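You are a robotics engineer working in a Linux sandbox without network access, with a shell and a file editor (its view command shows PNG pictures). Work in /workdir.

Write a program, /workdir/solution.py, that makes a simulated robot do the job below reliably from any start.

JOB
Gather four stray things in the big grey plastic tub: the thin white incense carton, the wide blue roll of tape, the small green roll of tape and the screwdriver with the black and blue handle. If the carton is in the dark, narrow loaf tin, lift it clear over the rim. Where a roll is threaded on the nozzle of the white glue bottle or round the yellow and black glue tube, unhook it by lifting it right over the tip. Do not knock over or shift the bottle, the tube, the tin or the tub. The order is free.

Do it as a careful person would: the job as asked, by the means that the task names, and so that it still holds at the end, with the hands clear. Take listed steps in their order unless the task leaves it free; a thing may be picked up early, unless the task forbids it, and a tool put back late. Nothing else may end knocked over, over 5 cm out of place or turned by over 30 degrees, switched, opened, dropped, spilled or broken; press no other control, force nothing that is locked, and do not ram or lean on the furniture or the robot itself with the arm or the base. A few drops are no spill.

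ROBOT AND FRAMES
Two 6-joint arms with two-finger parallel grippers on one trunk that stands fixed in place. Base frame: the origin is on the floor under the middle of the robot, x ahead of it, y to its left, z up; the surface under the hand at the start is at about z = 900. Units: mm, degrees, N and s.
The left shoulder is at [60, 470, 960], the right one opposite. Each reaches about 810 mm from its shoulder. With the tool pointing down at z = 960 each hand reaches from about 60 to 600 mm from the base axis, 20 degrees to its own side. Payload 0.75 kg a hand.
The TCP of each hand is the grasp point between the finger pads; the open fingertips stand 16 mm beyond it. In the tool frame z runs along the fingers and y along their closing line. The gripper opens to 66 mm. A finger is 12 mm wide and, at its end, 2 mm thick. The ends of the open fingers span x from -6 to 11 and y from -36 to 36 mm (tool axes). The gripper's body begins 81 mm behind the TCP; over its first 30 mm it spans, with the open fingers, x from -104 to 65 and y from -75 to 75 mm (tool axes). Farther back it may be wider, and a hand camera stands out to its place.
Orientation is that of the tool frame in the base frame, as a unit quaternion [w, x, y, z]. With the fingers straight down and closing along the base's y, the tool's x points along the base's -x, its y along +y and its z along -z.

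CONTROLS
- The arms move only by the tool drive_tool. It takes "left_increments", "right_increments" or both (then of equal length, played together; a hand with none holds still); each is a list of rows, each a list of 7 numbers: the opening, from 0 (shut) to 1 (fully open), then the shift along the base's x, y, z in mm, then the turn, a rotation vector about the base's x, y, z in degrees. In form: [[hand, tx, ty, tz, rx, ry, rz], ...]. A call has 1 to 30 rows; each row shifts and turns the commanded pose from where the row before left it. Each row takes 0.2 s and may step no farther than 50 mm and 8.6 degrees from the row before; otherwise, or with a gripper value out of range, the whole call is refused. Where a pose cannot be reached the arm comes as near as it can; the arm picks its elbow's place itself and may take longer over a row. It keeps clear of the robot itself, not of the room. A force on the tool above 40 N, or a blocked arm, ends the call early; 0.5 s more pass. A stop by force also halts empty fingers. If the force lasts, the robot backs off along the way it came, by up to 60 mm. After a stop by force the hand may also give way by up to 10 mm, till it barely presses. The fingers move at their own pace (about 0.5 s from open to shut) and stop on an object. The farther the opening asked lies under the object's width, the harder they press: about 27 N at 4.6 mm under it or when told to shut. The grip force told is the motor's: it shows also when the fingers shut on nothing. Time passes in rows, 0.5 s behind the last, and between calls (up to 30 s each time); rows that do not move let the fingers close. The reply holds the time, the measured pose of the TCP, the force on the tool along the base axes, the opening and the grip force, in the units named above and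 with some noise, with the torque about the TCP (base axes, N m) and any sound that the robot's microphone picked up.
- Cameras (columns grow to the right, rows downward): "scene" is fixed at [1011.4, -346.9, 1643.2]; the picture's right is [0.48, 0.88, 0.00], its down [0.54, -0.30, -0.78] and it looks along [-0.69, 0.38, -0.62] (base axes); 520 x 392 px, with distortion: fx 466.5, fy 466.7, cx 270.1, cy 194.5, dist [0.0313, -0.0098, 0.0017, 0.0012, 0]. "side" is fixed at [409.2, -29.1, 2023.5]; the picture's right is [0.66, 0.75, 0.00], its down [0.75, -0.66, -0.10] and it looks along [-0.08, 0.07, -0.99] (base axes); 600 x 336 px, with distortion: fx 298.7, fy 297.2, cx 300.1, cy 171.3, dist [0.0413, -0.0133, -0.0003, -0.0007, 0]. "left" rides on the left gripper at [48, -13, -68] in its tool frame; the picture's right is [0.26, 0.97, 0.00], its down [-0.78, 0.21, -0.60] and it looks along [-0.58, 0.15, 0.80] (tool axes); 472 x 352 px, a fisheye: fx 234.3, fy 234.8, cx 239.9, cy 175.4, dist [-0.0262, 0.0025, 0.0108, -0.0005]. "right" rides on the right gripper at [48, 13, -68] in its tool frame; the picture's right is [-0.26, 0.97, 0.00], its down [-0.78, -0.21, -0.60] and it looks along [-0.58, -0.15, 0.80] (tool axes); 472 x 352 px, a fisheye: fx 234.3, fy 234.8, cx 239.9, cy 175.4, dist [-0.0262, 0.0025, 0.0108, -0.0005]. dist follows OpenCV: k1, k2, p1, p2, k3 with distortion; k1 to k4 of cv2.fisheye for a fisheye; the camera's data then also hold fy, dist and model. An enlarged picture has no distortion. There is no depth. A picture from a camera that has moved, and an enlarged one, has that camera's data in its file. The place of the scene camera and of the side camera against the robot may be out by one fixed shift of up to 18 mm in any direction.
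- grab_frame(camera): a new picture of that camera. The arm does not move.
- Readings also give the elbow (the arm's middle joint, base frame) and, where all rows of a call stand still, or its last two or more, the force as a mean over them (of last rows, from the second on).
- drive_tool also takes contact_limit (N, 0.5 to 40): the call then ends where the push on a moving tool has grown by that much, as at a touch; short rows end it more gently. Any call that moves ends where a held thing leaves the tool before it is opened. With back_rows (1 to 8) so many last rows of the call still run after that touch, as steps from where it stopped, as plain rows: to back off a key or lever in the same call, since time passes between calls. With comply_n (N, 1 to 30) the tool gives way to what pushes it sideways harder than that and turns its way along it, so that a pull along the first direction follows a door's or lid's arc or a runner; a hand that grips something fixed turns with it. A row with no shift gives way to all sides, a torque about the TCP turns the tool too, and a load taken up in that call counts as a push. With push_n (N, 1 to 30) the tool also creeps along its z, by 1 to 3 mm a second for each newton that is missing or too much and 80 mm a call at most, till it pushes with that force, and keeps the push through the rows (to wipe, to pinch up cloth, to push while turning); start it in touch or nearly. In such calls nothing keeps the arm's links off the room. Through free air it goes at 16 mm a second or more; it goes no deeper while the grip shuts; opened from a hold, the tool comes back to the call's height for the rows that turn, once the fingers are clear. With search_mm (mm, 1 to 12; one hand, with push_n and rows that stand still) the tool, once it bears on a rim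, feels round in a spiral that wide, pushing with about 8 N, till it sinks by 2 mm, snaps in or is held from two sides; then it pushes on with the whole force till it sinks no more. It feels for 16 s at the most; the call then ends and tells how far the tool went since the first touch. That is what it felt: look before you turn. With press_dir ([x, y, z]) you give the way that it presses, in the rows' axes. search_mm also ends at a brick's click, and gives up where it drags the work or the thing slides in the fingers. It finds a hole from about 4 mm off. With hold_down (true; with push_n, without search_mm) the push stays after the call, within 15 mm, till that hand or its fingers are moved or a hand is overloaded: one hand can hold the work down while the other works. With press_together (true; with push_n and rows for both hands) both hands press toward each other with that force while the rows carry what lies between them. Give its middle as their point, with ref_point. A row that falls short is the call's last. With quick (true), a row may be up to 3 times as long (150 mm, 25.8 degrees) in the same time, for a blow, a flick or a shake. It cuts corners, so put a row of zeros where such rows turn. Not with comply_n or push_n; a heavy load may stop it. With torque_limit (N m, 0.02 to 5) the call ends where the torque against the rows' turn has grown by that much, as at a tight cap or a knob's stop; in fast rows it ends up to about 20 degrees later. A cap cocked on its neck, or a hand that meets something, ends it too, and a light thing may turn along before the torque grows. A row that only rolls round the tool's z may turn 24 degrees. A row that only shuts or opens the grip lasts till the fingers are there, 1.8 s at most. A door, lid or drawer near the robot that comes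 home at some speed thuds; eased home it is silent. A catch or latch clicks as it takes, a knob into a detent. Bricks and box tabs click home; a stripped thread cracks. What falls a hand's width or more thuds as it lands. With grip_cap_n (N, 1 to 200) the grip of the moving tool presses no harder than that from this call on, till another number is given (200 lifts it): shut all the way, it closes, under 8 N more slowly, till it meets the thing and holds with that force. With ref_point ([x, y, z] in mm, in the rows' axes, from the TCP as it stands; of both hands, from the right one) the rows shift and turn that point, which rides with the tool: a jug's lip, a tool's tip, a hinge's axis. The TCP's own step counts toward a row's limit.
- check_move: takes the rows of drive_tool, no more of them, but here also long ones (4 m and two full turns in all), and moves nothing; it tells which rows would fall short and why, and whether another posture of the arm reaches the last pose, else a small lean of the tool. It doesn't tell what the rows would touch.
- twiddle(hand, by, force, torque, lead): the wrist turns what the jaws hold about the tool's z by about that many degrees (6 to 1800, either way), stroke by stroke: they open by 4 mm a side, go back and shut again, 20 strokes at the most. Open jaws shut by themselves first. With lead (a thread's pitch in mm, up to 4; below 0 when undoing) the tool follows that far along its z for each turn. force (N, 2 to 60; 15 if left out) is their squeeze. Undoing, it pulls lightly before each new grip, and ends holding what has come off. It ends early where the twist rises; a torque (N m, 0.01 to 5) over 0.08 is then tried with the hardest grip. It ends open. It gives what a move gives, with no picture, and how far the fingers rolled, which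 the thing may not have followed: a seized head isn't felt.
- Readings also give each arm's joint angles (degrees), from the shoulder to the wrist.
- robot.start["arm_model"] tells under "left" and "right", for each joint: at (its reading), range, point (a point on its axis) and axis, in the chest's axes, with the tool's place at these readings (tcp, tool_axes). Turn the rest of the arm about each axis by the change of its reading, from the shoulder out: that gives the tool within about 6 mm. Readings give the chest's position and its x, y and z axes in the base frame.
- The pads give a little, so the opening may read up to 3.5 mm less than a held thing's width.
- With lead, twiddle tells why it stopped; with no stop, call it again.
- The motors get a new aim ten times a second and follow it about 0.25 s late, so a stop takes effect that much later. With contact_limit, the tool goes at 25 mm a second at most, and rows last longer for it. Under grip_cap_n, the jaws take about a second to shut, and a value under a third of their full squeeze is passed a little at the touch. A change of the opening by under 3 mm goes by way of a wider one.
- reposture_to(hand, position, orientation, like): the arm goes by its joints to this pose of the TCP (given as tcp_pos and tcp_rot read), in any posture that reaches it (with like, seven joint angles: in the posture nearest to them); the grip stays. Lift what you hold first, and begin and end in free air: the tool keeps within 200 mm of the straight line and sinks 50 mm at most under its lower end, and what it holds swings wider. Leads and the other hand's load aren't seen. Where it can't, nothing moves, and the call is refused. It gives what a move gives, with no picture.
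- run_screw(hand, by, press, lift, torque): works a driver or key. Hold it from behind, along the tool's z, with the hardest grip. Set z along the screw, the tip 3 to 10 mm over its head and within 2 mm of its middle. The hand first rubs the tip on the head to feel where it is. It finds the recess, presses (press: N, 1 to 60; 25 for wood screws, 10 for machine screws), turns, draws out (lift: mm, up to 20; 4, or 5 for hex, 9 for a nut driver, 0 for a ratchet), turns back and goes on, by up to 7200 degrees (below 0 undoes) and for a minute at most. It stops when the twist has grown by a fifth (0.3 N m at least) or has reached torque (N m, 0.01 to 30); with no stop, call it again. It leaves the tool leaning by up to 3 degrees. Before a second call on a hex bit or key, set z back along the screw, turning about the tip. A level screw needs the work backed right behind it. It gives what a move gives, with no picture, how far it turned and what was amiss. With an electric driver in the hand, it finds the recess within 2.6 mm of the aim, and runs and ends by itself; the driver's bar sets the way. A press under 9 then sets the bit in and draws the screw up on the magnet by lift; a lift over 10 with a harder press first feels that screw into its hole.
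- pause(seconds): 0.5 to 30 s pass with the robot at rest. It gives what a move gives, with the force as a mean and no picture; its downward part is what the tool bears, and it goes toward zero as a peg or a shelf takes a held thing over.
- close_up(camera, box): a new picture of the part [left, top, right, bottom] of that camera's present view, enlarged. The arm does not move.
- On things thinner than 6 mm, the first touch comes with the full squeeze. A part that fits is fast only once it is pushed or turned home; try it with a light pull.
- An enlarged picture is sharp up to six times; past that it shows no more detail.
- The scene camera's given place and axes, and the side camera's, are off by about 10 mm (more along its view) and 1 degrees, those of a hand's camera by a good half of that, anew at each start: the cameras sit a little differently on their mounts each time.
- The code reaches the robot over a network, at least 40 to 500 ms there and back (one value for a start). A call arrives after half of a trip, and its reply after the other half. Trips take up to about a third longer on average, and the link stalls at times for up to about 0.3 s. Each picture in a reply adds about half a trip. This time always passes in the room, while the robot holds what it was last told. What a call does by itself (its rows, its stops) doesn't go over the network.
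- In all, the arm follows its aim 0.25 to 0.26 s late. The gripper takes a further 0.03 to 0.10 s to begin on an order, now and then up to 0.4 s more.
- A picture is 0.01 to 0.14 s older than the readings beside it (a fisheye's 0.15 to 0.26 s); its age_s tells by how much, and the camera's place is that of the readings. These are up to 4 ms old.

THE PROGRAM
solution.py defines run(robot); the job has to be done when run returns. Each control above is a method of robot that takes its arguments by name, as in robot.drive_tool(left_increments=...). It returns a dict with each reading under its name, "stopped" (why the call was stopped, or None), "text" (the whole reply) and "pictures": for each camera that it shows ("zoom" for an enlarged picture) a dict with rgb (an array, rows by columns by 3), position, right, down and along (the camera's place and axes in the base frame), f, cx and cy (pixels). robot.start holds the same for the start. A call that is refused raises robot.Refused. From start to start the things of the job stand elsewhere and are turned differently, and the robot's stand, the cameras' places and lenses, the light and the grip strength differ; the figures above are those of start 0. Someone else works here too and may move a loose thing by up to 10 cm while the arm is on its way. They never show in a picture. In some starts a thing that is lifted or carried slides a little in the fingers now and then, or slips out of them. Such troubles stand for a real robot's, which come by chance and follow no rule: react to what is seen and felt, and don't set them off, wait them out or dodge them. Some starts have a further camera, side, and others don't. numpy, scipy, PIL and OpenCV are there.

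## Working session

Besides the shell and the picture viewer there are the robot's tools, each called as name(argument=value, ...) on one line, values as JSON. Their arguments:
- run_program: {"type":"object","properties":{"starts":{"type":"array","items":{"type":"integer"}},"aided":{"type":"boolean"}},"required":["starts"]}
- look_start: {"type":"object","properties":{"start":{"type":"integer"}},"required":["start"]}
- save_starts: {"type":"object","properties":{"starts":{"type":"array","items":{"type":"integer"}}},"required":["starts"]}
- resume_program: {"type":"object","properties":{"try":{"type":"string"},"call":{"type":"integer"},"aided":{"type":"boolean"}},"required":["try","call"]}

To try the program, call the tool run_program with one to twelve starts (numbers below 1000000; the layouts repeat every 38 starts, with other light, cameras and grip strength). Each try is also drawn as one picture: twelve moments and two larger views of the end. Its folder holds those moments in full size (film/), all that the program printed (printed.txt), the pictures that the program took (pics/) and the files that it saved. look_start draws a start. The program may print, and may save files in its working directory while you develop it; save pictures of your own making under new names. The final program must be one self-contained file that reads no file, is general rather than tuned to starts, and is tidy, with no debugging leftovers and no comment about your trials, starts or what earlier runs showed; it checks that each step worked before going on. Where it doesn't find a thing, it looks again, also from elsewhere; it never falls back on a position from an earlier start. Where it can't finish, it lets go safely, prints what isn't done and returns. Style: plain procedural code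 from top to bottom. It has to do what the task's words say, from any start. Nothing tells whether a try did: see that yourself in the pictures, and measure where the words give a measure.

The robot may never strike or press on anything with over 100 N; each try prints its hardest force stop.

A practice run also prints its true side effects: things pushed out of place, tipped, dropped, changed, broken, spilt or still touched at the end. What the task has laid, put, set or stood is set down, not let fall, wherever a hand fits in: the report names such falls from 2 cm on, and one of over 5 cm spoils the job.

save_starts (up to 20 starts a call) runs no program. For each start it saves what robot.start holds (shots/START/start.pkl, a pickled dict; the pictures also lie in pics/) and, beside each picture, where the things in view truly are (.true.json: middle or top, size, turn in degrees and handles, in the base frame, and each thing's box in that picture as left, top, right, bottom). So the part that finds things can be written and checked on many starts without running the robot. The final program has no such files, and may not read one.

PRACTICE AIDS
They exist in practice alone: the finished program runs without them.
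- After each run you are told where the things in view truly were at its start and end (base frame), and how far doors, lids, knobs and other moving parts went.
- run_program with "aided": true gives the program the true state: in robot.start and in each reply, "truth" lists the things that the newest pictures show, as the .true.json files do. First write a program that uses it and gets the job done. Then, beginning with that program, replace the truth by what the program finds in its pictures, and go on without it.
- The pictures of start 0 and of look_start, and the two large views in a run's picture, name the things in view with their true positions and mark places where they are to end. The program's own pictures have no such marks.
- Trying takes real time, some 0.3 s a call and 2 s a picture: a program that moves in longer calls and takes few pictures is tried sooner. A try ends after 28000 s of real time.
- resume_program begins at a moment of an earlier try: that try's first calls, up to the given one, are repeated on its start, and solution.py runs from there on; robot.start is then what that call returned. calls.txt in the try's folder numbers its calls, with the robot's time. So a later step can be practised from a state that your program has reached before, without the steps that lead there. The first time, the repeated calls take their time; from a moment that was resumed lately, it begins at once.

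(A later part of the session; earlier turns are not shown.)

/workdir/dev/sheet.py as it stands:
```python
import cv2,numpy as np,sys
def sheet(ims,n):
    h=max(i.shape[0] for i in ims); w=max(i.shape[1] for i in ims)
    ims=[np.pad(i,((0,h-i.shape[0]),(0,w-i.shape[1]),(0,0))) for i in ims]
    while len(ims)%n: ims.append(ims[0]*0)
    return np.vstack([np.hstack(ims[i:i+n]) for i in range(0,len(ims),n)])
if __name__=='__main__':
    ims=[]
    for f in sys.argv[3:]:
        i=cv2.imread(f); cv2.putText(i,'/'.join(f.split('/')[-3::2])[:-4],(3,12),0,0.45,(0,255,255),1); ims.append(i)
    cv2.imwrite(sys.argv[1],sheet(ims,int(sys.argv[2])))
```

View /workdir/view/a.png

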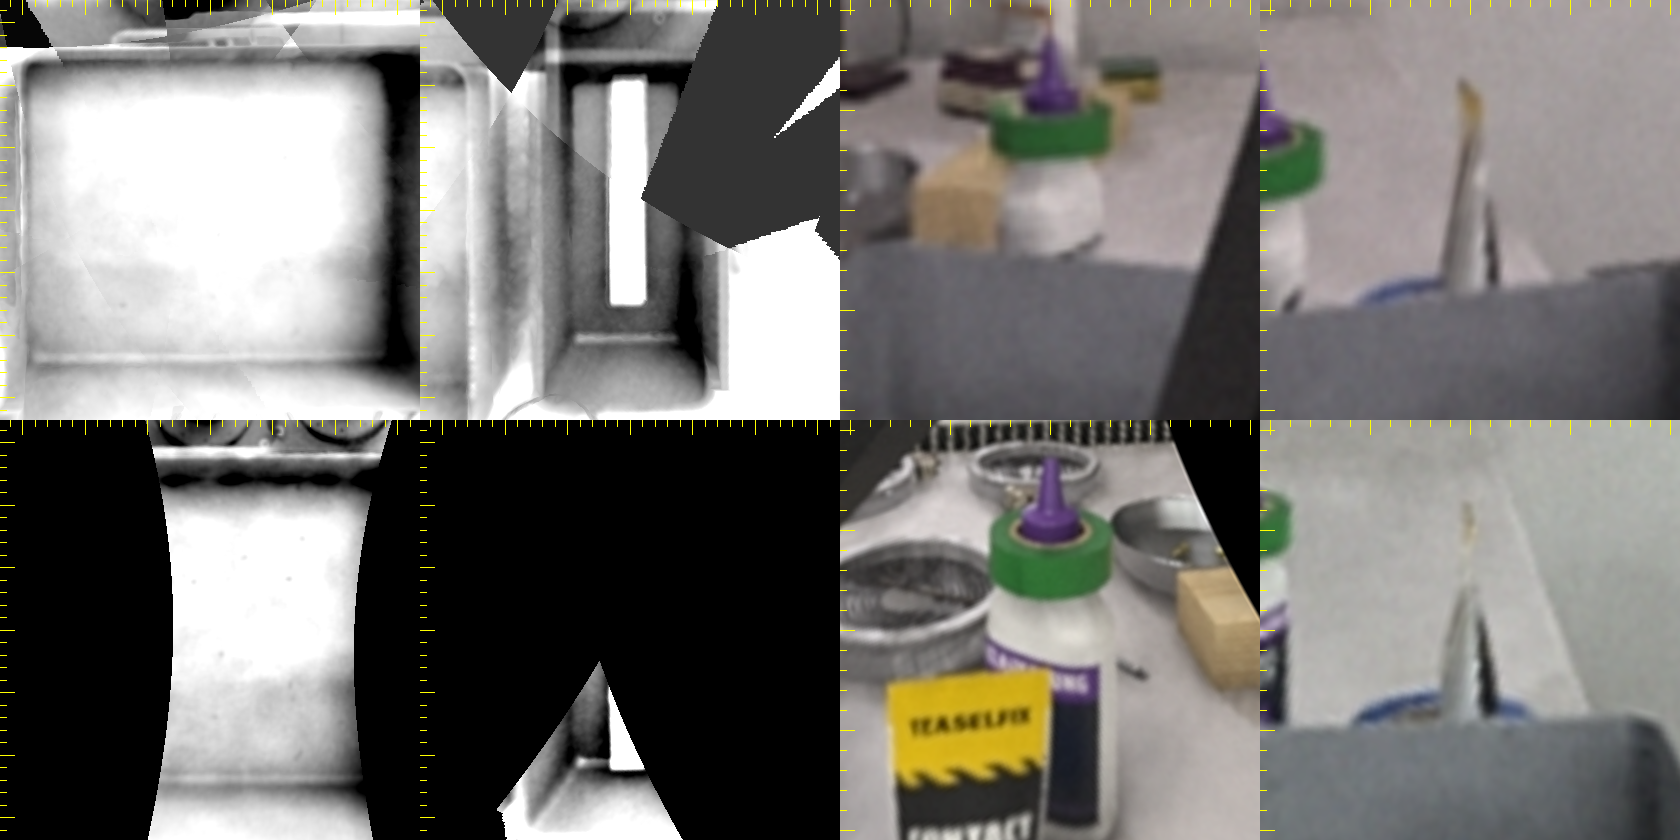

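```bash
cd /workdir; ls; ls src dev; wc -l src/*; cat src/p0_head.py src/p1_kin.py src/p2_move.py
```

```text
cache
dev
pics
runs
shots
solution.py
src
start0
view
dev:
ba.py
ba2.py
base.py
kin0.py
l0.py
lib0.py
mkcache.py
proxy.py
sheet.py
t_cal.py
t_cal2.py
t_design.py
t_find.py
t_lag.py
t_rect.py
t_rect2.py
t_rect3.py
t_sag.py
t_tip.py
table.py
x1.py
x2.py

src:
p0_head.py
p1_kin.py
p2_move.py
p3_cam.py
p4_survey.py
p5_find.py
   16 src/p0_head.py
   86 src/p1_kin.py
   82 src/p2_move.py
  161 src/p3_cam.py
   59 src/p4_survey.py
  225 src/p5_find.py
  629 total
"""Gather the carton, both rolls of tape and the screwdriver in the grey tub.

The arms first look over the bench.  Those pictures show how the joints and the hand
cameras differ from their readings, and where everything stands.  Each thing is then looked
at from close by, picked up, set down on the floor of the tub and looked for there.
Units: mm, degrees, N.  Poses are true poses in the base frame unless they are called read.
"""
from types import SimpleNamespace as Record

import cv2
import numpy as np
from scipy.optimize import least_squares
from scipy.sparse import csr_matrix
from scipy.sparse.csgraph import connected_components
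from scipy.spatial.transform import Rotation

# ---------------------------------------------------------------- geometry of the arms

SIDE = {'left': 1, 'right': -1}
UPPER_ARM, FOREARM, WRIST, ELBOW_BEND = 305.85, 300.0, 199.74, 11.227
JOINT_LOW = np.array([-110, -75, 22, -60, 12, -168])
JOINT_HIGH = np.array([110, 66, 150, 60, 122, 168])
UP = np.array([0.0, 0.0, 1.0])


def unit(v):
    return v / (np.linalg.norm(v, axis=-1, keepdims=True) + 1e-12)


def turn_y(angle):
    c, s = np.cos(np.radians(angle)), np.sin(np.radians(angle))
    return np.array([[c, 0, s], [0, 1, 0], [-s, 0, c]])


def turn_z(angle):
    c, s = np.cos(np.radians(angle)), np.sin(np.radians(angle))
    return np.array([[c, -s, 0], [s, c, 0], [0, 0, 1]])


def turn_by(vector):
    return Rotation.from_rotvec(vector, degrees=True).as_matrix()


def turn_between(before, after):
    return Rotation.from_matrix(after @ before.T).as_rotvec(degrees=True)


def heading(v):
    return np.degrees(np.arctan2(v[1], v[0]))


def wrap(angle, period=360):
    return (angle + period / 2) % period - period / 2


def shoulder(hand):
    return np.array([60.0, 470.0 * SIDE[hand], 960.0])


def tool_axes(yaw, tilt=0, spin=0):
    """Fingers down, leaning by tilt toward the heading yaw, spun about their own line."""
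    return turn_z(yaw) @ turn_y(-tilt) @ turn_z(spin) @ np.diag([-1.0, 1.0, -1.0])


def arm_points(hand, q):
    """Elbow, wrist, TCP and tool axes at the six joint angles q."""
    sense = -SIDE[hand]
    waist = turn_z(sense * q[0])
    elbow = shoulder(hand) + waist @ turn_y(q[1] + ELBOW_BEND)[:, 2] * UPPER_ARM
    forearm = waist @ turn_y(q[1] + q[2])
    wrist = elbow + forearm[:, 2] * FOREARM
    axes = forearm @ turn_z(sense * q[3]) @ turn_y(q[4]) @ turn_z(sense * q[5])
    return elbow, wrist, wrist + axes[:, 2] * WRIST, axes


def tool_pose(hand, q):
    return arm_points(hand, q)[2:]


def joints_for(hand, tcp, axes):
    """Joint angles, elbow up, that give this pose."""
    sense = -SIDE[hand]
    wrist = tcp - axes[:, 2] * WRIST - shoulder(hand)
    cosine = (wrist @ wrist - UPPER_ARM ** 2 - FOREARM ** 2) / (2 * UPPER_ARM * FOREARM)
    bend = np.arccos(np.clip(cosine, -1, 1))
    lean = (np.arctan2(np.hypot(*wrist[:2]), wrist[2])
            - np.arctan2(FOREARM * np.sin(bend), UPPER_ARM + FOREARM * np.cos(bend)))
    bend, lean = np.degrees([bend, lean])
    rest = (turn_z(heading(wrist)) @ turn_y(lean + bend)).T @ axes
    return np.array([sense * heading(wrist), lean - ELBOW_BEND, bend + ELBOW_BEND,
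                     sense * heading(rest[:2, 2]), np.degrees(np.arccos(np.clip(rest[2, 2], -1, 1))),
                     sense * heading([-rest[2, 0], rest[2, 1]])])


def in_range(q):
    return bool(np.all(q > JOINT_LOW) and np.all(q < JOINT_HIGH))


def read_joints(reply, hand):
    return np.array(reply[hand + '_joint angles'], float)[[0, 1, 3, 4, 5, 6]]


# ---------------------------------------------------------------- moving the arms

FULL_OPENING = 66.0
FAST, STEADY, SLOW = 40, 14, 5  # mm a row


def joints_now(rig, hand):
    return read_joints(rig.reply, hand) + rig.errors[hand][:6]


def pose_now(rig, hand):
    return tool_pose(hand, joints_now(rig, hand))


def joint_lags(rig, hand, q):
    """Friction and weight leave each joint off its aim: by row 0 as it rises, row 1 as it falls."""
    _, wrist, tcp, _ = arm_points(hand, q)
    wrist_out, tcp_out = [np.linalg.norm((p - shoulder(hand))[:2]) / 1000 for p in (wrist, tcp)]
    droop = 1.5 * (tcp_out - wrist_out)
    return rig.lag[hand] + [[-0.2, -0.15 + 0.7 * wrist_out, 0.0, -0.1, droop - 0.22, -0.2],
                            [0.2, 0.7 + 3.3 * wrist_out, 0.8, 0.1, droop + 0.15, 0.2]]


def reposture(rig, hand, q):
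    """Go by the joints to a posture in free air, which also settles what the arm's aim is."""
    aim = q - rig.errors[hand][:6]
    tcp, axes = tool_pose(hand, aim)
    x, y, z, w = Rotation.from_matrix(axes).as_quat()
    rig.reply = rig.robot.reposture_to(hand=hand, position=tcp.tolist(), orientation=[w, x, y, z],
                                       like=np.insert(aim, 2, 0).tolist())
    rig.aim[hand] = aim


def lead_aims(rig, hand, path, step):
    """Aims, one a row, that draw the joints along the path; and each joint's last one-way run."""
    last, aims, run = read_joints(rig.reply, hand), [rig.aim[hand]], np.zeros(6)
    for q in np.reshape(path, (-1, 6)) - rig.errors[hand][:6]:
        moves = np.abs(q - last) > 0.06
        lead = -np.where(q > last, *joint_lags(rig, hand, q))
        taken_up = np.where(moves, last + lead, aims[-1])
        if step < FAST and np.abs(taken_up - aims[-1]).max() > 0.6:
            aims.append(taken_up)
        start, goal = aims[-1], np.where(moves, q + lead, taken_up)
        poses = [tool_pose(hand, a) for a in np.linspace(start, goal, 5)]
        size = max(max(np.linalg.norm(p1 - p0), 5 * np.linalg.norm(turn_between(r0, r1)))
                   for (p0, r0), (p1, r1) in zip(poses, poses[1:]))
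        aims += list(np.linspace(start, goal, int(4 * size / step) + 2)[1:])
        run = np.where(moves, np.where((q - last) * run > 0, run, 0) + q - last, run)
        last = np.where(moves, q, last)
    return aims, run


def drive(rig, paths, step=FAST, **options):
    """Take each named arm through its joint positions.  False if the move was stopped."""
    plans = {hand: lead_aims(rig, hand, path, step) for hand, path in paths.items()}
    count = max(len(aims) for aims, _ in plans.values()) + 1
    rows = {}
    for hand, (aims, _) in plans.items():
        poses = [tool_pose(hand, a) for a in aims + aims[-1:] * (count - len(aims))]
        rows[hand + '_increments'] = [
            [rig.opening[hand] / FULL_OPENING, *(p1 - p0).tolist(), *turn_between(r0, r1).tolist()]
            for (p0, r0), (p1, r1) in zip(poses, poses[1:])]
    for first in range(0, count - 1, 30):
        rig.reply = rig.robot.drive_tool(**{k: v[first:first + 30] for k, v in rows.items()}, **options)
        if rig.reply['stopped']:
            rig.aim.update({hand: read_joints(rig.reply, hand) for hand in paths})
            return False
    for hand, (aims, run) in plans.items():
        rig.aim[hand] = aims[-1]
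        surprise = read_joints(rig.reply, hand) - aims[-1] - joint_lags(rig, hand, aims[-1])
        rig.lag[hand] += surprise * [run > 0.25, run < -0.25] * (0.7 if step < FAST else 0.25)
    return True


def straight(hand, start, end, spacing=10):
    """Joint positions along the straight way between two poses."""
    shift, turn = end[0] - start[0], turn_between(start[1], end[1])
    count = int(max(np.linalg.norm(shift), 5 * np.linalg.norm(turn)) / spacing) + 1
    return np.array([joints_for(hand, start[0] + t * shift, turn_by(t * turn) @ start[1])
                     for t in np.arange(1, count + 1) / count])
```

```bash
cd /workdir; cat src/p3_cam.py src/p4_survey.py
```

```text
# ---------------------------------------------------------------- pictures and self-calibration

# Spread of an arm's unknown errors: six joint offsets, then shift and turn of its camera.
ERROR_SPREAD = np.array([0.8, 0.4, 0.3, 3.0, 1.0, 1.5, 8, 8, 8, 0.5, 0.5, 0.4])


def pixel_rays(lens, pixels):
    """Unit rays, in the camera's axes, through these pixels."""
    x = (np.asarray(pixels, float) - lens.centre) / lens.focal
    if lens.fisheye is None:
        return unit(np.concatenate([x, np.ones_like(x[..., :1])], -1))
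    radius = np.linalg.norm(x, axis=-1, keepdims=True) + 1e-9
    angle = radius
    for _ in range(8):
        angle = radius / np.polyval([*lens.fisheye[::-1], 1], angle ** 2)
    return np.concatenate([x * np.sin(angle) / radius, np.cos(angle)], -1)


def project(view, points):
    """Pixels at which a view shows these points."""
    v = (np.asarray(points, float) - view.eye) @ view.axes
    if view.lens.fisheye is None:
        return v[..., :2] / np.maximum(v[..., 2:], 1e-3) * view.lens.focal + view.lens.centre
    radius = np.linalg.norm(v[..., :2], axis=-1, keepdims=True) + 1e-9
    angle = np.arctan2(radius, v[..., 2:])
    bent = angle * np.polyval([*view.lens.fisheye[::-1], 1], angle ** 2)
    return v[..., :2] / radius * bent * view.lens.focal + view.lens.centre


def make_view(picture, hand, reply):
    """A hand camera's picture, with the camera's place as read, in the tool frame."""
    q = read_joints(reply, hand)
    tcp, tool = tool_pose(hand, q)
    left, _, right = np.linalg.svd(np.stack([picture[k] for k in ('right', 'down', 'along')], 1))
    lens = Record(centre=np.array([picture['cx'], picture['cy']]),
                  focal=np.array([picture['f'], picture.get('fy', picture['f'])]),
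                  fisheye=np.array(picture['dist']) if picture.get('model') == 'fisheye' else None)
    return Record(hand=hand, q=q, lens=lens, rgb=np.asarray(picture['rgb']), layers={},
                  opening=reply[hand + '_gripper_width'],
                  mount=tool.T @ (picture['position'] - tcp), mount_axes=tool.T @ left @ right)


def place_view(view, errors):
    view.tcp, view.tool = tool_pose(view.hand, view.q + errors[:6])
    view.eye = view.tcp + view.tool @ (view.mount + errors[6:9])
    view.axes = view.tool @ turn_by(errors[9:]) @ view.mount_axes


def free_pixels(views):
    """Pixels of a hand's camera that show the room: the rest is dark in every view."""
    bright = np.percentile([cv2.GaussianBlur(v.rgb.max(2), (0, 0), 1) for v in views], 90, axis=0)
    _, patches = cv2.connectedComponents((bright < 0.55 * np.percentile(bright, 75)).astype(np.uint8))
    at_border = np.unique(np.concatenate([patches[-1], patches[:, 0], patches[:, -1]]))
    free = ~np.isin(patches, at_border[at_border > 0])
    return cv2.erode(free.astype(np.uint8), np.ones((5, 5))) > 0


def white_level(views, free):
    """The colour in which a camera shows the light grey of the bench."""
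    pixels = np.vstack([v.rgb[free][::7] for v in views]).astype(np.float32)
    low, high = np.percentile(pixels.sum(1), [55, 85])
    return np.median(pixels[(pixels.sum(1) > low) & (pixels.sum(1) <= high)], 0)


def find_features(view):
    grey = cv2.cvtColor(view.rgb, cv2.COLOR_RGB2GRAY)
    inner = cv2.erode(view.free.astype(np.uint8), np.ones((7, 7)))
    sift = cv2.SIFT_create(1200, 3, 0.012, 10, 1.6, cv2.CV_32F, True)
    spots, marks = sift.detectAndCompute(grey, inner)
    marks = np.zeros((0, 128), np.float32) if marks is None else marks
    view.rays = pixel_rays(view.lens, np.reshape([s.pt for s in spots], (-1, 2)))
    view.marks = np.sqrt(marks / (marks.sum(1, keepdims=True) + 1e-6))


def match_views(a, b):
    """Pairs of feature numbers that look alike in two views."""
    if min(len(a.marks), len(b.marks)) < 10:
        return np.zeros((0, 2), int)
    distance = 1 - a.marks @ b.marks.T
    best, (nearest, second) = distance.argmin(1), np.partition(distance, 1, axis=1)[:, :2].T
    sure = (nearest < 0.6 * second) & (distance.argmin(0)[best] == np.arange(len(best)))
    return np.stack([np.flatnonzero(sure), best[sure]], 1)


def epipolar_miss(eye_a, ray_a, eye_b, ray_b):
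    """Angle by which two rays miss each other."""
    base = unit(eye_b - eye_a)
    across_a, across_b = np.cross(base, ray_a), np.cross(base, ray_b)
    size = np.sqrt((across_a ** 2).sum(-1) + (across_b ** 2).sum(-1) + 1e-6)
    return np.degrees((across_a * ray_b).sum(-1, keepdims=True) / size[:, None])


def meeting_points(eyes, rays, track, weight):
    """For each track the point nearest to its rays."""
    across = (np.eye(3) - rays[:, :, None] * rays[:, None, :]) * weight[:, None, None]
    adder = csr_matrix((np.ones(len(track)), (track, np.arange(len(track)))))
    left = (adder @ across.reshape(-1, 9)).reshape(-1, 3, 3) + 1e-9 * np.eye(3)
    return np.linalg.solve(left, (adder @ np.einsum('nij,nj->ni', across, eyes))[..., None])[..., 0]


def robust_step(misses, x, spread, scale, noise):
    """One step of a fit that discounts misses beyond scale; x is expected within spread of 0."""
    miss = misses(x)
    slope = np.stack([(misses(x + step) - miss) * 100 for step in np.diag(spread) / 100], -1)
    flat, step = slope.reshape(-1, len(x)), np.zeros(len(x))
    for _ in range(6):
        size = ((miss + slope @ step) ** 2).sum(1) / scale ** 2
        weight = np.repeat(1 / (noise * (1 + size)) ** 2, miss.shape[1])
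        step = -np.linalg.solve(flat.T @ (flat * weight[:, None]) + np.eye(len(x)),
                                flat.T @ (weight * miss.ravel()) + x / spread)
    return x + step * spread


def calibrate(rig):
    """Fit both arms' errors so that the rays to like features meet, and keep those points."""
    views, spread = rig.views, np.tile(ERROR_SPREAD, 2)
    starts = np.cumsum([0] + [len(v.rays) for v in views])
    owner = np.repeat(np.arange(len(views)), np.diff(starts))
    rays = np.vstack([v.rays for v in views])
    first, second = np.vstack([pairs + starts[[i, j]] for i, j, pairs in rig.matches]).T

    def sights(x, *groups):
        for view in views:
            place_view(view, x[:12] if view.hand == 'left' else x[12:])
        eyes, axes = np.array([v.eye for v in views]), np.array([v.axes for v in views])
        return [part for group in groups for part in
                (eyes[owner[group]], np.einsum('nij,nj->ni', axes[owner[group]], rays[group]))]

    def pair_misses(x):
        return epipolar_miss(*sights(x, first, second))

    def track_misses(x):
        eyes, lines = sights(x, seen)
        return np.degrees(unit(meeting_points(eyes, lines, track, weight)[track] - eyes) - lines)

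    x = np.concatenate([rig.errors['left'], rig.errors['right']])
    for scale in (3, 1.5, 0.7, 0.3, 0.2):
        x = robust_step(pair_misses, x, spread, scale, max(scale, 0.3))
    good = np.abs(pair_misses(x)[:, 0]) < 0.3
    links = csr_matrix((np.ones(good.sum()), (first[good], second[good])), shape=(len(rays),) * 2)
    family = connected_components(links, directed=False)[1]
    seen = np.flatnonzero(np.bincount(family)[family] >= 3)
    track = np.unique(family[seen], return_inverse=True)[1]
    weight = np.ones(len(seen))
    for scale in (1, 0.5, 0.3, 0.3, 0.25, 0.25):
        for _ in range(2):
            eyes, lines = sights(x, seen)
            to_point = meeting_points(eyes, lines, track, weight)[track] - eyes
            miss = np.degrees(np.linalg.norm(unit(to_point) - lines, axis=1))
            weight = 1e5 / (1e4 + (to_point ** 2).sum(1)) / (1 + (miss / scale) ** 2) ** 2
        x = robust_step(track_misses, x, spread, scale, 0.15)
    rig.errors = {'left': x[:12], 'right': x[12:]}
    eyes, lines = sights(x, seen)
    good = miss < 0.3
    count = np.bincount(track, good)
    mean_line = np.stack([np.bincount(track, good * c) for c in lines.T], 1) / np.maximum(count, 1)[:, None]
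    sure = (count >= 3) & (np.linalg.norm(mean_line, axis=1) < np.cos(np.radians(4)))
    rig.points = meeting_points(eyes, lines, track, weight)[sure]
    return {hand: int(sum(views[i].hand == hand for i in owner[seen[good]])) for hand in SIDE}


# ---------------------------------------------------------------- looking over the bench

# Heading from the shoulder toward the middle, reach, height, tilt and spin of the tool.
SURVEY = [(-5, 270, 1250, 35, -120), (0, 400, 1150, 0, -90), (5, 400, 1150, 35, -60),
          (10, 370, 1140, 0, 0), (10, 260, 1290, 30, 20), (5, 330, 1280, 25, 90),
          (15, 440, 1150, 30, 130), (25, 420, 1140, -5, 80), (25, 350, 1160, -5, -30),
          (30, 480, 1170, 15, -90), (40, 440, 1270, 30, -45), (45, 330, 1140, 30, -15),
          (40, 360, 1170, 0, 30), (50, 380, 1280, 25, 90), (45, 520, 1150, 25, 120),
          (55, 460, 1190, 15, 0)]
PARKED = (0, 260, 1200, 0, 0)


def posture(hand, toward, reach, height, tilt, spin):
    yaw = -SIDE[hand] * toward
    tcp = shoulder(hand) * [1, 1, 0] + turn_z(yaw)[:, 0] * reach + UP * height
    return joints_for(hand, tcp, tool_axes(yaw, tilt, spin * SIDE[hand]))


def take_view(rig, hand):
    view = make_view(rig.robot.grab_frame(camera=hand)['pictures'][hand], hand, rig.reply)
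    place_view(view, rig.errors[hand])
    view.free, view.white = rig.free.get(hand), rig.white.get(hand)
    return view


def add_view(rig, view):
    """Keep a view for the calibration."""
    find_features(view)
    for number, other in enumerate(rig.views):
        pairs = match_views(view, other)
        if len(pairs) >= 12:
            rig.matches.append((len(rig.views), number, pairs))
    rig.views.append(view)


def survey(rig):
    """One arm looks from its own side to the middle while the other goes the opposite way."""
    for hand in SIDE:
        reposture(rig, hand, posture(hand, *PARKED))
    views = []
    for left, right in zip(SURVEY, SURVEY[::-1]):
        drive(rig, {'left': posture('left', *left), 'right': posture('right', *right)})
        views += [take_view(rig, hand) for hand in SIDE]
    drive(rig, {hand: posture(hand, *PARKED) for hand in SIDE})
    rig.free = {hand: free_pixels([v for v in views if v.hand == hand]) for hand in SIDE}
    rig.white = {hand: white_level([v for v in views if v.hand == hand], rig.free[hand]) for hand in SIDE}
    for view in views:
        view.free, view.white = rig.free[view.hand], rig.white[view.hand]
        add_view(rig, view)
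    return calibrate(rig)


def new_rig(robot):
    return Record(robot=robot, reply=robot.start, aim={}, views=[], matches=[], free={}, white={},
                  opening={hand: FULL_OPENING for hand in SIDE},
                  lag={hand: np.zeros((2, 6)) for hand in SIDE},
                  errors={hand: np.zeros(12) for hand in SIDE})
```

```bash
cd /workdir; cat src/p5_find.py; cat dev/base.py dev/proxy.py dev/t_find.py
```

```text
# ---------------------------------------------------------------- finding things

BENCH, FLOOR = 900.0, 904.0  # heights of the bench and of the floors of tub and tin
BENCH_AREA = ((170, 860), (-640, 640))
TUB_SIZE, TIN_SIZE = np.array([250, 300, 90.0]), np.array([250, 130, 70.0])
CARTON_SIZE = np.array([172, 26, 14.0])
ROLL_SIZE = {'green roll': (31, 20.5, 17, 19), 'blue roll': (56, 40.5, 38, 25)}  # radii, height
HANDLE = np.array([(-43, 6), (-40, 11), (-32, 14.5), (-15, 16.5), (0, 16), (20, 12.5), (35, 10.5),
                   (45, 12.5), (53, 13), (61, 10), (65, 5)])  # radius along the screwdriver
SCREWDRIVER_TIP = 123.0
BOTTLE_TOP, TUBE_TOP, ROLL_ON_BOTTLE = 1075.0, 1050.0, 1030.5
LAYER = {'carton': 'white', 'green roll': 'green', 'blue roll': 'blue', 'screwdriver': 'black'}
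HALF_HEIGHT = {'carton': 7.0, 'green roll': 9.5, 'blue roll': 12.5, 'screwdriver': 15.5}


def circle(radius, height, count=40):
    angle = np.arange(count) * 2 * np.pi / count
    return np.stack([radius * np.cos(angle), radius * np.sin(angle), np.full(count, height)], 1)


def corners_of(kind):
    """Points, in a thing's own frame, whose hull is what its colour layer shows of it."""
    if kind == 'carton':
        return np.array([(x, y, z) for x in (-1, 1) for y in (-1, 1) for z in (-1, 1)]) * CARTON_SIZE / 2
    if kind == 'screwdriver':
        return np.vstack([circle(radius, along, 20) for along, radius in HANDLE])[:, [2, 0, 1]]
    outer, _, _, height = ROLL_SIZE[kind]
    return np.vstack([circle(outer, -height / 2), circle(outer, height / 2)])


def rounded_box(u, v, size, radius):
    """Signed distance from a rectangle with round corners."""
    du, dv = np.abs(u) - size[0] / 2 + radius, np.abs(v) - size[1] / 2 + radius
    return np.hypot(np.maximum(du, 0), np.maximum(dv, 0)) + np.minimum(np.maximum(du, dv), 0) - radius


def plan_distance(kind, u, v):
    """Signed distance from what is matched of a thing when it is seen from above."""
    if kind == 'tub':
        return np.abs(rounded_box(u, v, TUB_SIZE - 3, 14)) - 3.5
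    if kind == 'tin':
        return np.abs(rounded_box(u, v, TIN_SIZE - 1, 14)) - 3.5
    if kind == 'carton':
        return rounded_box(u, v, CARTON_SIZE, 1)
    if kind == 'screwdriver':
        return np.min([np.hypot(u - np.clip(along, -43 + r, 65 - r), v) - r
                       for along in range(-43, 66, 4) for r in [np.interp(along, *HANDLE.T)]], 0)
    if kind == 'bottle':
        return np.hypot(u, v) - 11
    if kind == 'tube':
        return rounded_box(u, v, (7, 46), 2)
    outer, core, _, _ = ROLL_SIZE[kind]
    return np.abs(np.hypot(u, v) - (outer + core) / 2) - (outer - core) / 2


def layer_of(view, name):
    """How much each pixel looks like the named colour, from about 0 to 1."""
    rgb = cv2.GaussianBlur(view.rgb.astype(np.float32), (0, 0), 0.6) / view.white
    red, green, blue = cv2.split(rgb)
    total = red + green + blue + 0.25
    if name == 'grey':
        return np.log(total) / 1.2
    if name == 'white':
        return np.log(rgb.min(2) + 0.1) / 1.1
    if name == 'black':
        return -np.log(np.minimum(red, 1) + 0.25) / 1.0
    excess = {'blue': (blue - red) / 0.24 - np.maximum(red - green, 0) / 0.1,
              'green': (green - np.maximum(red, blue)) / 0.2,
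              'purple': (np.minimum(red, blue) - green) / 0.12,
              'yellow': (np.minimum(red, green) - blue) / 0.25}[name]
    return np.clip(excess / total, 0, 1.2)


def sample(image, pixels, outside=np.nan):
    pixels = np.asarray(pixels, np.float32)
    return cv2.remap(image, pixels, None, cv2.INTER_LINEAR, borderValue=outside)


def masked_layer(view, name):
    if name not in view.layers:
        view.layers[name] = np.where(view.free, layer_of(view, name), np.nan).astype(np.float32)
    return view.layers[name]


def plan_map(views, name, height, area, cell=2.0):
    """The views' median of a layer, or of its edges, on a level plane; with the plane's points."""
    xs, ys = [np.arange(low, high, cell) for low, high in area]
    grid = np.stack([*np.meshgrid(xs, ys, indexing='ij'), np.full((len(xs), len(ys)), height)], -1)
    stack = []
    for view in views:
        ray = unit(grid - view.eye)
        level = sample(masked_layer(view, 'grey' if name == 'edges' else name), project(view, grid))
        if name == 'edges':
            level = np.minimum(np.hypot(*np.gradient(level)) * 40 / cell, 1.5)
        stack.append(np.where(ray[..., 2] < -0.55, level, np.nan))
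    stack = np.sort(stack, 0)
    count = np.isfinite(stack).sum(0)[None]
    middle = (np.take_along_axis(stack, (count - 1) // 2, 0) + np.take_along_axis(stack, count // 2, 0))[0] / 2
    return np.where(count[0] >= min(2, len(views)), middle, np.nan).astype(np.float32), grid


def match_plan(kind, level, grid, yaws, evenness):
    """Score, place and yaw at which a thing's shape stands out best from its surroundings."""
    cell = grid[1, 0, 0] - grid[0, 0, 0]
    reach = {'tub': 210, 'tin': 155, 'carton': 100, 'screwdriver': 80}.get(kind, 70)
    steps = np.arange(-(reach // cell), reach // cell + 1) * cell
    x, y = np.meshgrid(steps, steps, indexing='ij')
    known, level = np.isfinite(level).astype(np.float32), np.nan_to_num(level)
    best = (-np.inf, grid[0, 0], 0)
    for yaw in yaws:
        c, s = turn_z(yaw)[:2, 0]
        distance = plan_distance(kind, c * x + s * y, c * y - s * x)
        score = np.zeros_like(level)
        for sign, zone in ((1, distance < -1), (-1, (distance > 2) & (distance < 10))):
            kernel = (zone / zone.sum()).astype(np.float32)
            share, total, squares = [cv2.filter2D(m, -1, kernel, borderType=cv2.BORDER_CONSTANT)
                                     for m in (known, level, level ** 2)]
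            mean = total / np.maximum(share, 0.01)
            scatter = np.sqrt(np.maximum(squares / np.maximum(share, 0.01) - mean ** 2, 0))
            score += np.where(share > 0.6, sign * mean - evenness * scatter, -9)
        peak = np.unravel_index(score.argmax(), score.shape)
        best = max(best, (score[peak], grid[peak], yaw), key=lambda entry: entry[0])
    return best


def around(point, reach):
    return [(c - reach, c + reach) for c in point[:2]]


def search(views, kind, layer, height, area):
    """The best match for a thing at this height: over the whole area first, then finely."""
    span = {'tub': 180, 'tin': 180, 'carton': 180, 'tube': 180, 'screwdriver': 360}.get(kind, 1)
    pitch, evenness = (4, 0.15) if layer == 'edges' else (8, 0.5)
    rough = plan_map(views, layer, height, area, 2.0 if kind in ('tube', 'bottle') else 3.0)
    _, place, yaw = match_plan(kind, *rough, range(0, span, pitch), evenness)
    fine = plan_map(views, layer, height, around(place, 190 if layer == 'edges' else 110), 1.5)
    yaws = yaw + np.linspace(-0.75, 0.75, 9) * pitch if span > 1 else [0]
    score, place, yaw = match_plan(kind, *fine, yaws, evenness)
    return Record(kind=kind, centre=place.copy(), axes=turn_z(yaw), score=float(score))


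def outline(view, thing):
    """Points along a thing's outline in a view, and the outward direction there in the picture."""
    corners = thing.centre + corners_of(thing.kind) @ thing.axes.T
    look = unit(thing.centre - view.eye)
    side = unit(np.cross(look, view.axes[:, 1]))
    depth = np.maximum((corners - view.eye) @ look, 1)
    flat = (corners - view.eye) @ np.stack([side, np.cross(look, side)], 1) / depth[:, None]
    order = cv2.convexHull((flat * 1000).astype(np.float32), returnPoints=False)[:, 0]
    order = np.append(order, order[0])
    length = np.append(0, np.cumsum(np.linalg.norm(np.diff(flat[order], axis=0), axis=1)))
    at = (np.arange(64) + 0.5) / 64 * length[-1]
    loops = [([np.stack([np.interp(s, length, c) for c in corners[order].T], 1)
               for s in (at, at + length[-1] / 500)], 1)]
    if thing.kind in ROLL_SIZE and abs(look @ thing.axes[:, 2]) > 0.4:
        _, core, _, height = ROLL_SIZE[thing.kind]
        ring = thing.centre + circle(core, -np.sign(look @ thing.axes[:, 2]) * height / 2, 320) @ thing.axes.T
        loops.append(([ring[::10], ring[1::10]], -1))
    points, normals = [], []
    for (here, ahead), outward in loops:
        pixels = project(view, here)
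        normal = unit(project(view, ahead) - pixels)[:, ::-1] * [1, -1]
        points.append(here)
        normals.append(normal * outward * np.sign((normal * (pixels - pixels.mean(0))).sum()))
    return np.vstack(points), np.vstack(normals)


def find_edges(view, thing, reach):
    """Where a thing's colour ends near its expected outline, within reach mm."""
    points, normals = outline(view, thing)
    pixels = project(view, points)
    reach = max(reach * view.lens.focal[0] / np.linalg.norm(thing.centre - view.eye), 2.5)
    offsets = np.arange(-int(2 * reach) - 5, int(2 * reach) + 6) / 2
    profile = sample(masked_layer(view, LAYER[thing.kind]),
                     pixels[:, None] + offsets[:, None] * normals[:, None])
    kernel = np.array([[1, 2, 3, 3, 2, 0, -2, -3, -3, -2, -1]], np.float32) / 11
    fall = cv2.filter2D(profile, -1, kernel)[:, 5:-5]
    shown = np.isfinite(fall[:, len(offsets) // 2 - 5]) & ((points - view.eye) @ view.axes[:, 2] > 0)
    fall = np.nan_to_num(fall)
    peak = (fall * (1 - 0.4 * (offsets[5:-5] / reach) ** 2))[:, 1:-1].argmax(1) + 1
    before, top, after = [fall[np.arange(len(fall)), peak + k] for k in (-1, 0, 1)]
    shift = offsets[5:-5][peak] + np.clip((before - after) / np.minimum(before + after - 2 * top, -1e-6), -2, 2) / 4
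    found = shown & (top > 0.1)
    return Record(view=view, own=((points - thing.centre) @ thing.axes)[found], normals=normals[found],
                  pixels=(pixels + shift[:, None] * normals)[found], shown=int(shown.sum()),
                  close=int((found & (np.abs(shift) < 1.5)).sum()))


def fit_thing(views, guess, shift=(15, 15, 5), turn=(3, 3, 10), reach=12):
    """Move a thing's model until its outline lies on the edges in all views."""
    spread, x = np.array([*shift, *turn, 0.4], float), np.zeros(7)
    views = [v for v in views if unit(guess.centre - v.eye) @ v.axes[:, 2] > 0.45
             and unit(guess.centre - v.eye)[2] < -0.45]

    def moved(x):
        return Record(kind=guess.kind, centre=guess.centre + x[:3], axes=turn_by(x[3:6]) @ guess.axes)

    def misses(x):
        thing = moved(x)
        return np.concatenate([np.zeros(1)] + [
            ((project(e.view, thing.centre + e.own @ thing.axes.T) - e.pixels) * e.normals).sum(1) + x[6]
            for e in edges])[:, None]

    for part in (1, 1, 0.6, 0.4, 0.25, 0.2):
        edges = [find_edges(view, moved(x), reach * part) for view in views]
        x = robust_step(misses, x, spread, max(reach * part / 3, 1), 2.0)
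    thing = moved(x)
    edges = [find_edges(view, thing, 3) for view in views]
    thing.shown = sum(e.shown for e in edges)
    thing.score = sum(e.close for e in edges) / max(thing.shown, 40)
    return thing


def search_thing(views, kind, bases, area):
    """The best fit of a thing that lies flat on one of these heights."""
    fits = []
    for base in bases:
        middle = base + HALF_HEIGHT[kind]
        guess = search(views, kind, LAYER[kind], middle + HALF_HEIGHT[kind] * (kind != 'screwdriver'), area)
        guess.centre[2] = middle
        fits.append(fit_thing(views, guess))
        fits[-1].plan_score = guess.score
    return max(fits, key=lambda thing: thing.plan_score)


import sys,pickle,time,glob,os
sys.path.insert(0,'/workdir/dev')
from sheet import sheet
SRC=sorted(glob.glob('/workdir/src/p*.py'))
for f in SRC: exec(compile(open(f).read(),f,'exec'))
np.set_printoptions(precision=2, suppress=True, linewidth=200)
def load(d):
    return pickle.load(open(glob.glob(f'/workdir/runs/{d}*')[0]+'/log.pkl' if not d.endswith('.pkl') else d,'rb'))
def log_views(L):
    V=[]; last=L[0][2]
    for n,(name,kw,r) in enumerate(L):
        if isinstance(r,str): continue
        if 'left_tcp_pos' in r: last=r
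        if name in('grab_frame','close_up') and kw['camera'] in SIDE:
            v=make_view(list(r['pictures'].values())[0],kw['camera'],last); v.call=n; v.truth=r.get('truth'); V.append(v)
    return V
def log_rig(L,n=32):
    V=log_views(L); rig=new_rig(Record(start=L[0][2]))
    for h in SIDE:
        rig.free[h]=free_pixels([v for v in V[:n] if v.hand==h])
    rig.white={h:white_level([v for v in V[:n] if v.hand==h],rig.free[h]) for h in SIDE}
    for v in V: v.free=rig.free[v.hand]; v.white=rig.white[v.hand]; place_view(v,np.zeros(12))
    for v in V[:n]: add_view(rig,v)
    rig.all=V
    return rig
def truths(L):
    T={}
    for _,_,r in L:
        if not isinstance(r,str):
            for t in r.get('truth') or []: T.setdefault(t['name'],t)
    return T
def cached(only=None):
    for f in sorted(glob.glob('/workdir/cache/*.pkl'),key=lambda f:int(os.path.basename(f)[:-4])):
        n=int(os.path.basename(f)[:-4])
        if only is None or n in only:
            rig=pickle.load(open(f,'rb')); rig.white={h:white_level([v for v in rig.views if v.hand==h],rig.free[h]) for h in SIDE}
            for v in rig.all: v.layers={}; v.white=rig.white[v.hand]
            yield n,rig

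import pickle, time, traceback
np.set_printoptions(precision=2, suppress=True, linewidth=200)
class Proxy:
    def __init__(s, robot):
        s.r = robot; s.start = robot.start; s.Refused = robot.Refused; s.log = [('start', {}, robot.start)]
    def __getattr__(s, name):
        def call(**kw):
            try: r = getattr(s.r, name)(**kw)
            except s.Refused as e:
                s.log.append((name, kw, str(e))); raise
            s.log.append((name, kw, r)); return r
        return call
_run = run
def run(robot):
    p = Proxy(robot); t = time.time()
    try: _run(p)
    except Exception: print(traceback.format_exc())
    finally:
        pickle.dump(p.log, open('log.pkl', 'wb')); print('real %.0f s, %d calls' % (time.time() - t, len(p.log)))
exec(open('/workdir/dev/base.py').read())
NAME={'tub':'scrap tub','tin':'loaf tin','carton':'incense box','bottle':'glue bottle','green roll':'insulating tape','tube':'contact glue tube','blue roll':'masking tape','screwdriver':'bit screwdriver'}
def err(t,T):
    T=T[NAME[t.kind]]; c=np.array(T['centre']); y=heading(t.axes[:,0]); 
    if t.kind=='screwdriver': d=t.centre+t.axes[:,0]*40-c; dy=wrap(y-T['yaw']+90)
    else: d=t.centre-c; dy=wrap(y-T['yaw']+(0 if t.kind=='tin' else 90),180)
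    if t.kind in ROLL_SIZE or t.kind=='bottle': dy=0
    if t.kind not in LAYER: d[2]=0
    return '%-6s %5.1f %5.1f %5.1f y%5.1f t%4.1f s%.2f/%.2f'%(t.kind[:6],*d,dy,np.degrees(np.arccos(min(1,t.axes[2,2]))),t.score,getattr(t,'plan_score',0))
if __name__=='__main__':
  for n,rig in cached([int(a) for a in sys.argv[1:]] or None):
    t0=time.time(); V=rig.views; out=[]
    for kind,layer,z in (('tub','edges',990),('tin','edges',970),('bottle','purple',1046),('tube','yellow',1042)):
        out.append(search(V,kind,layer,z,BENCH_AREA))
    for kind,b in (('carton',[904]),('green roll',[902,1021]),('blue roll',[900]),('screwdriver',[900])):
        out.append(search_thing(V,kind,b,BENCH_AREA))
    print(n,'%.0fs'%(time.time()-t0),' | '.join(err(t,rig.truth) for t in out[:4])); print('     ',' | '.join(err(t,rig.truth) for t in out[4:]))
```

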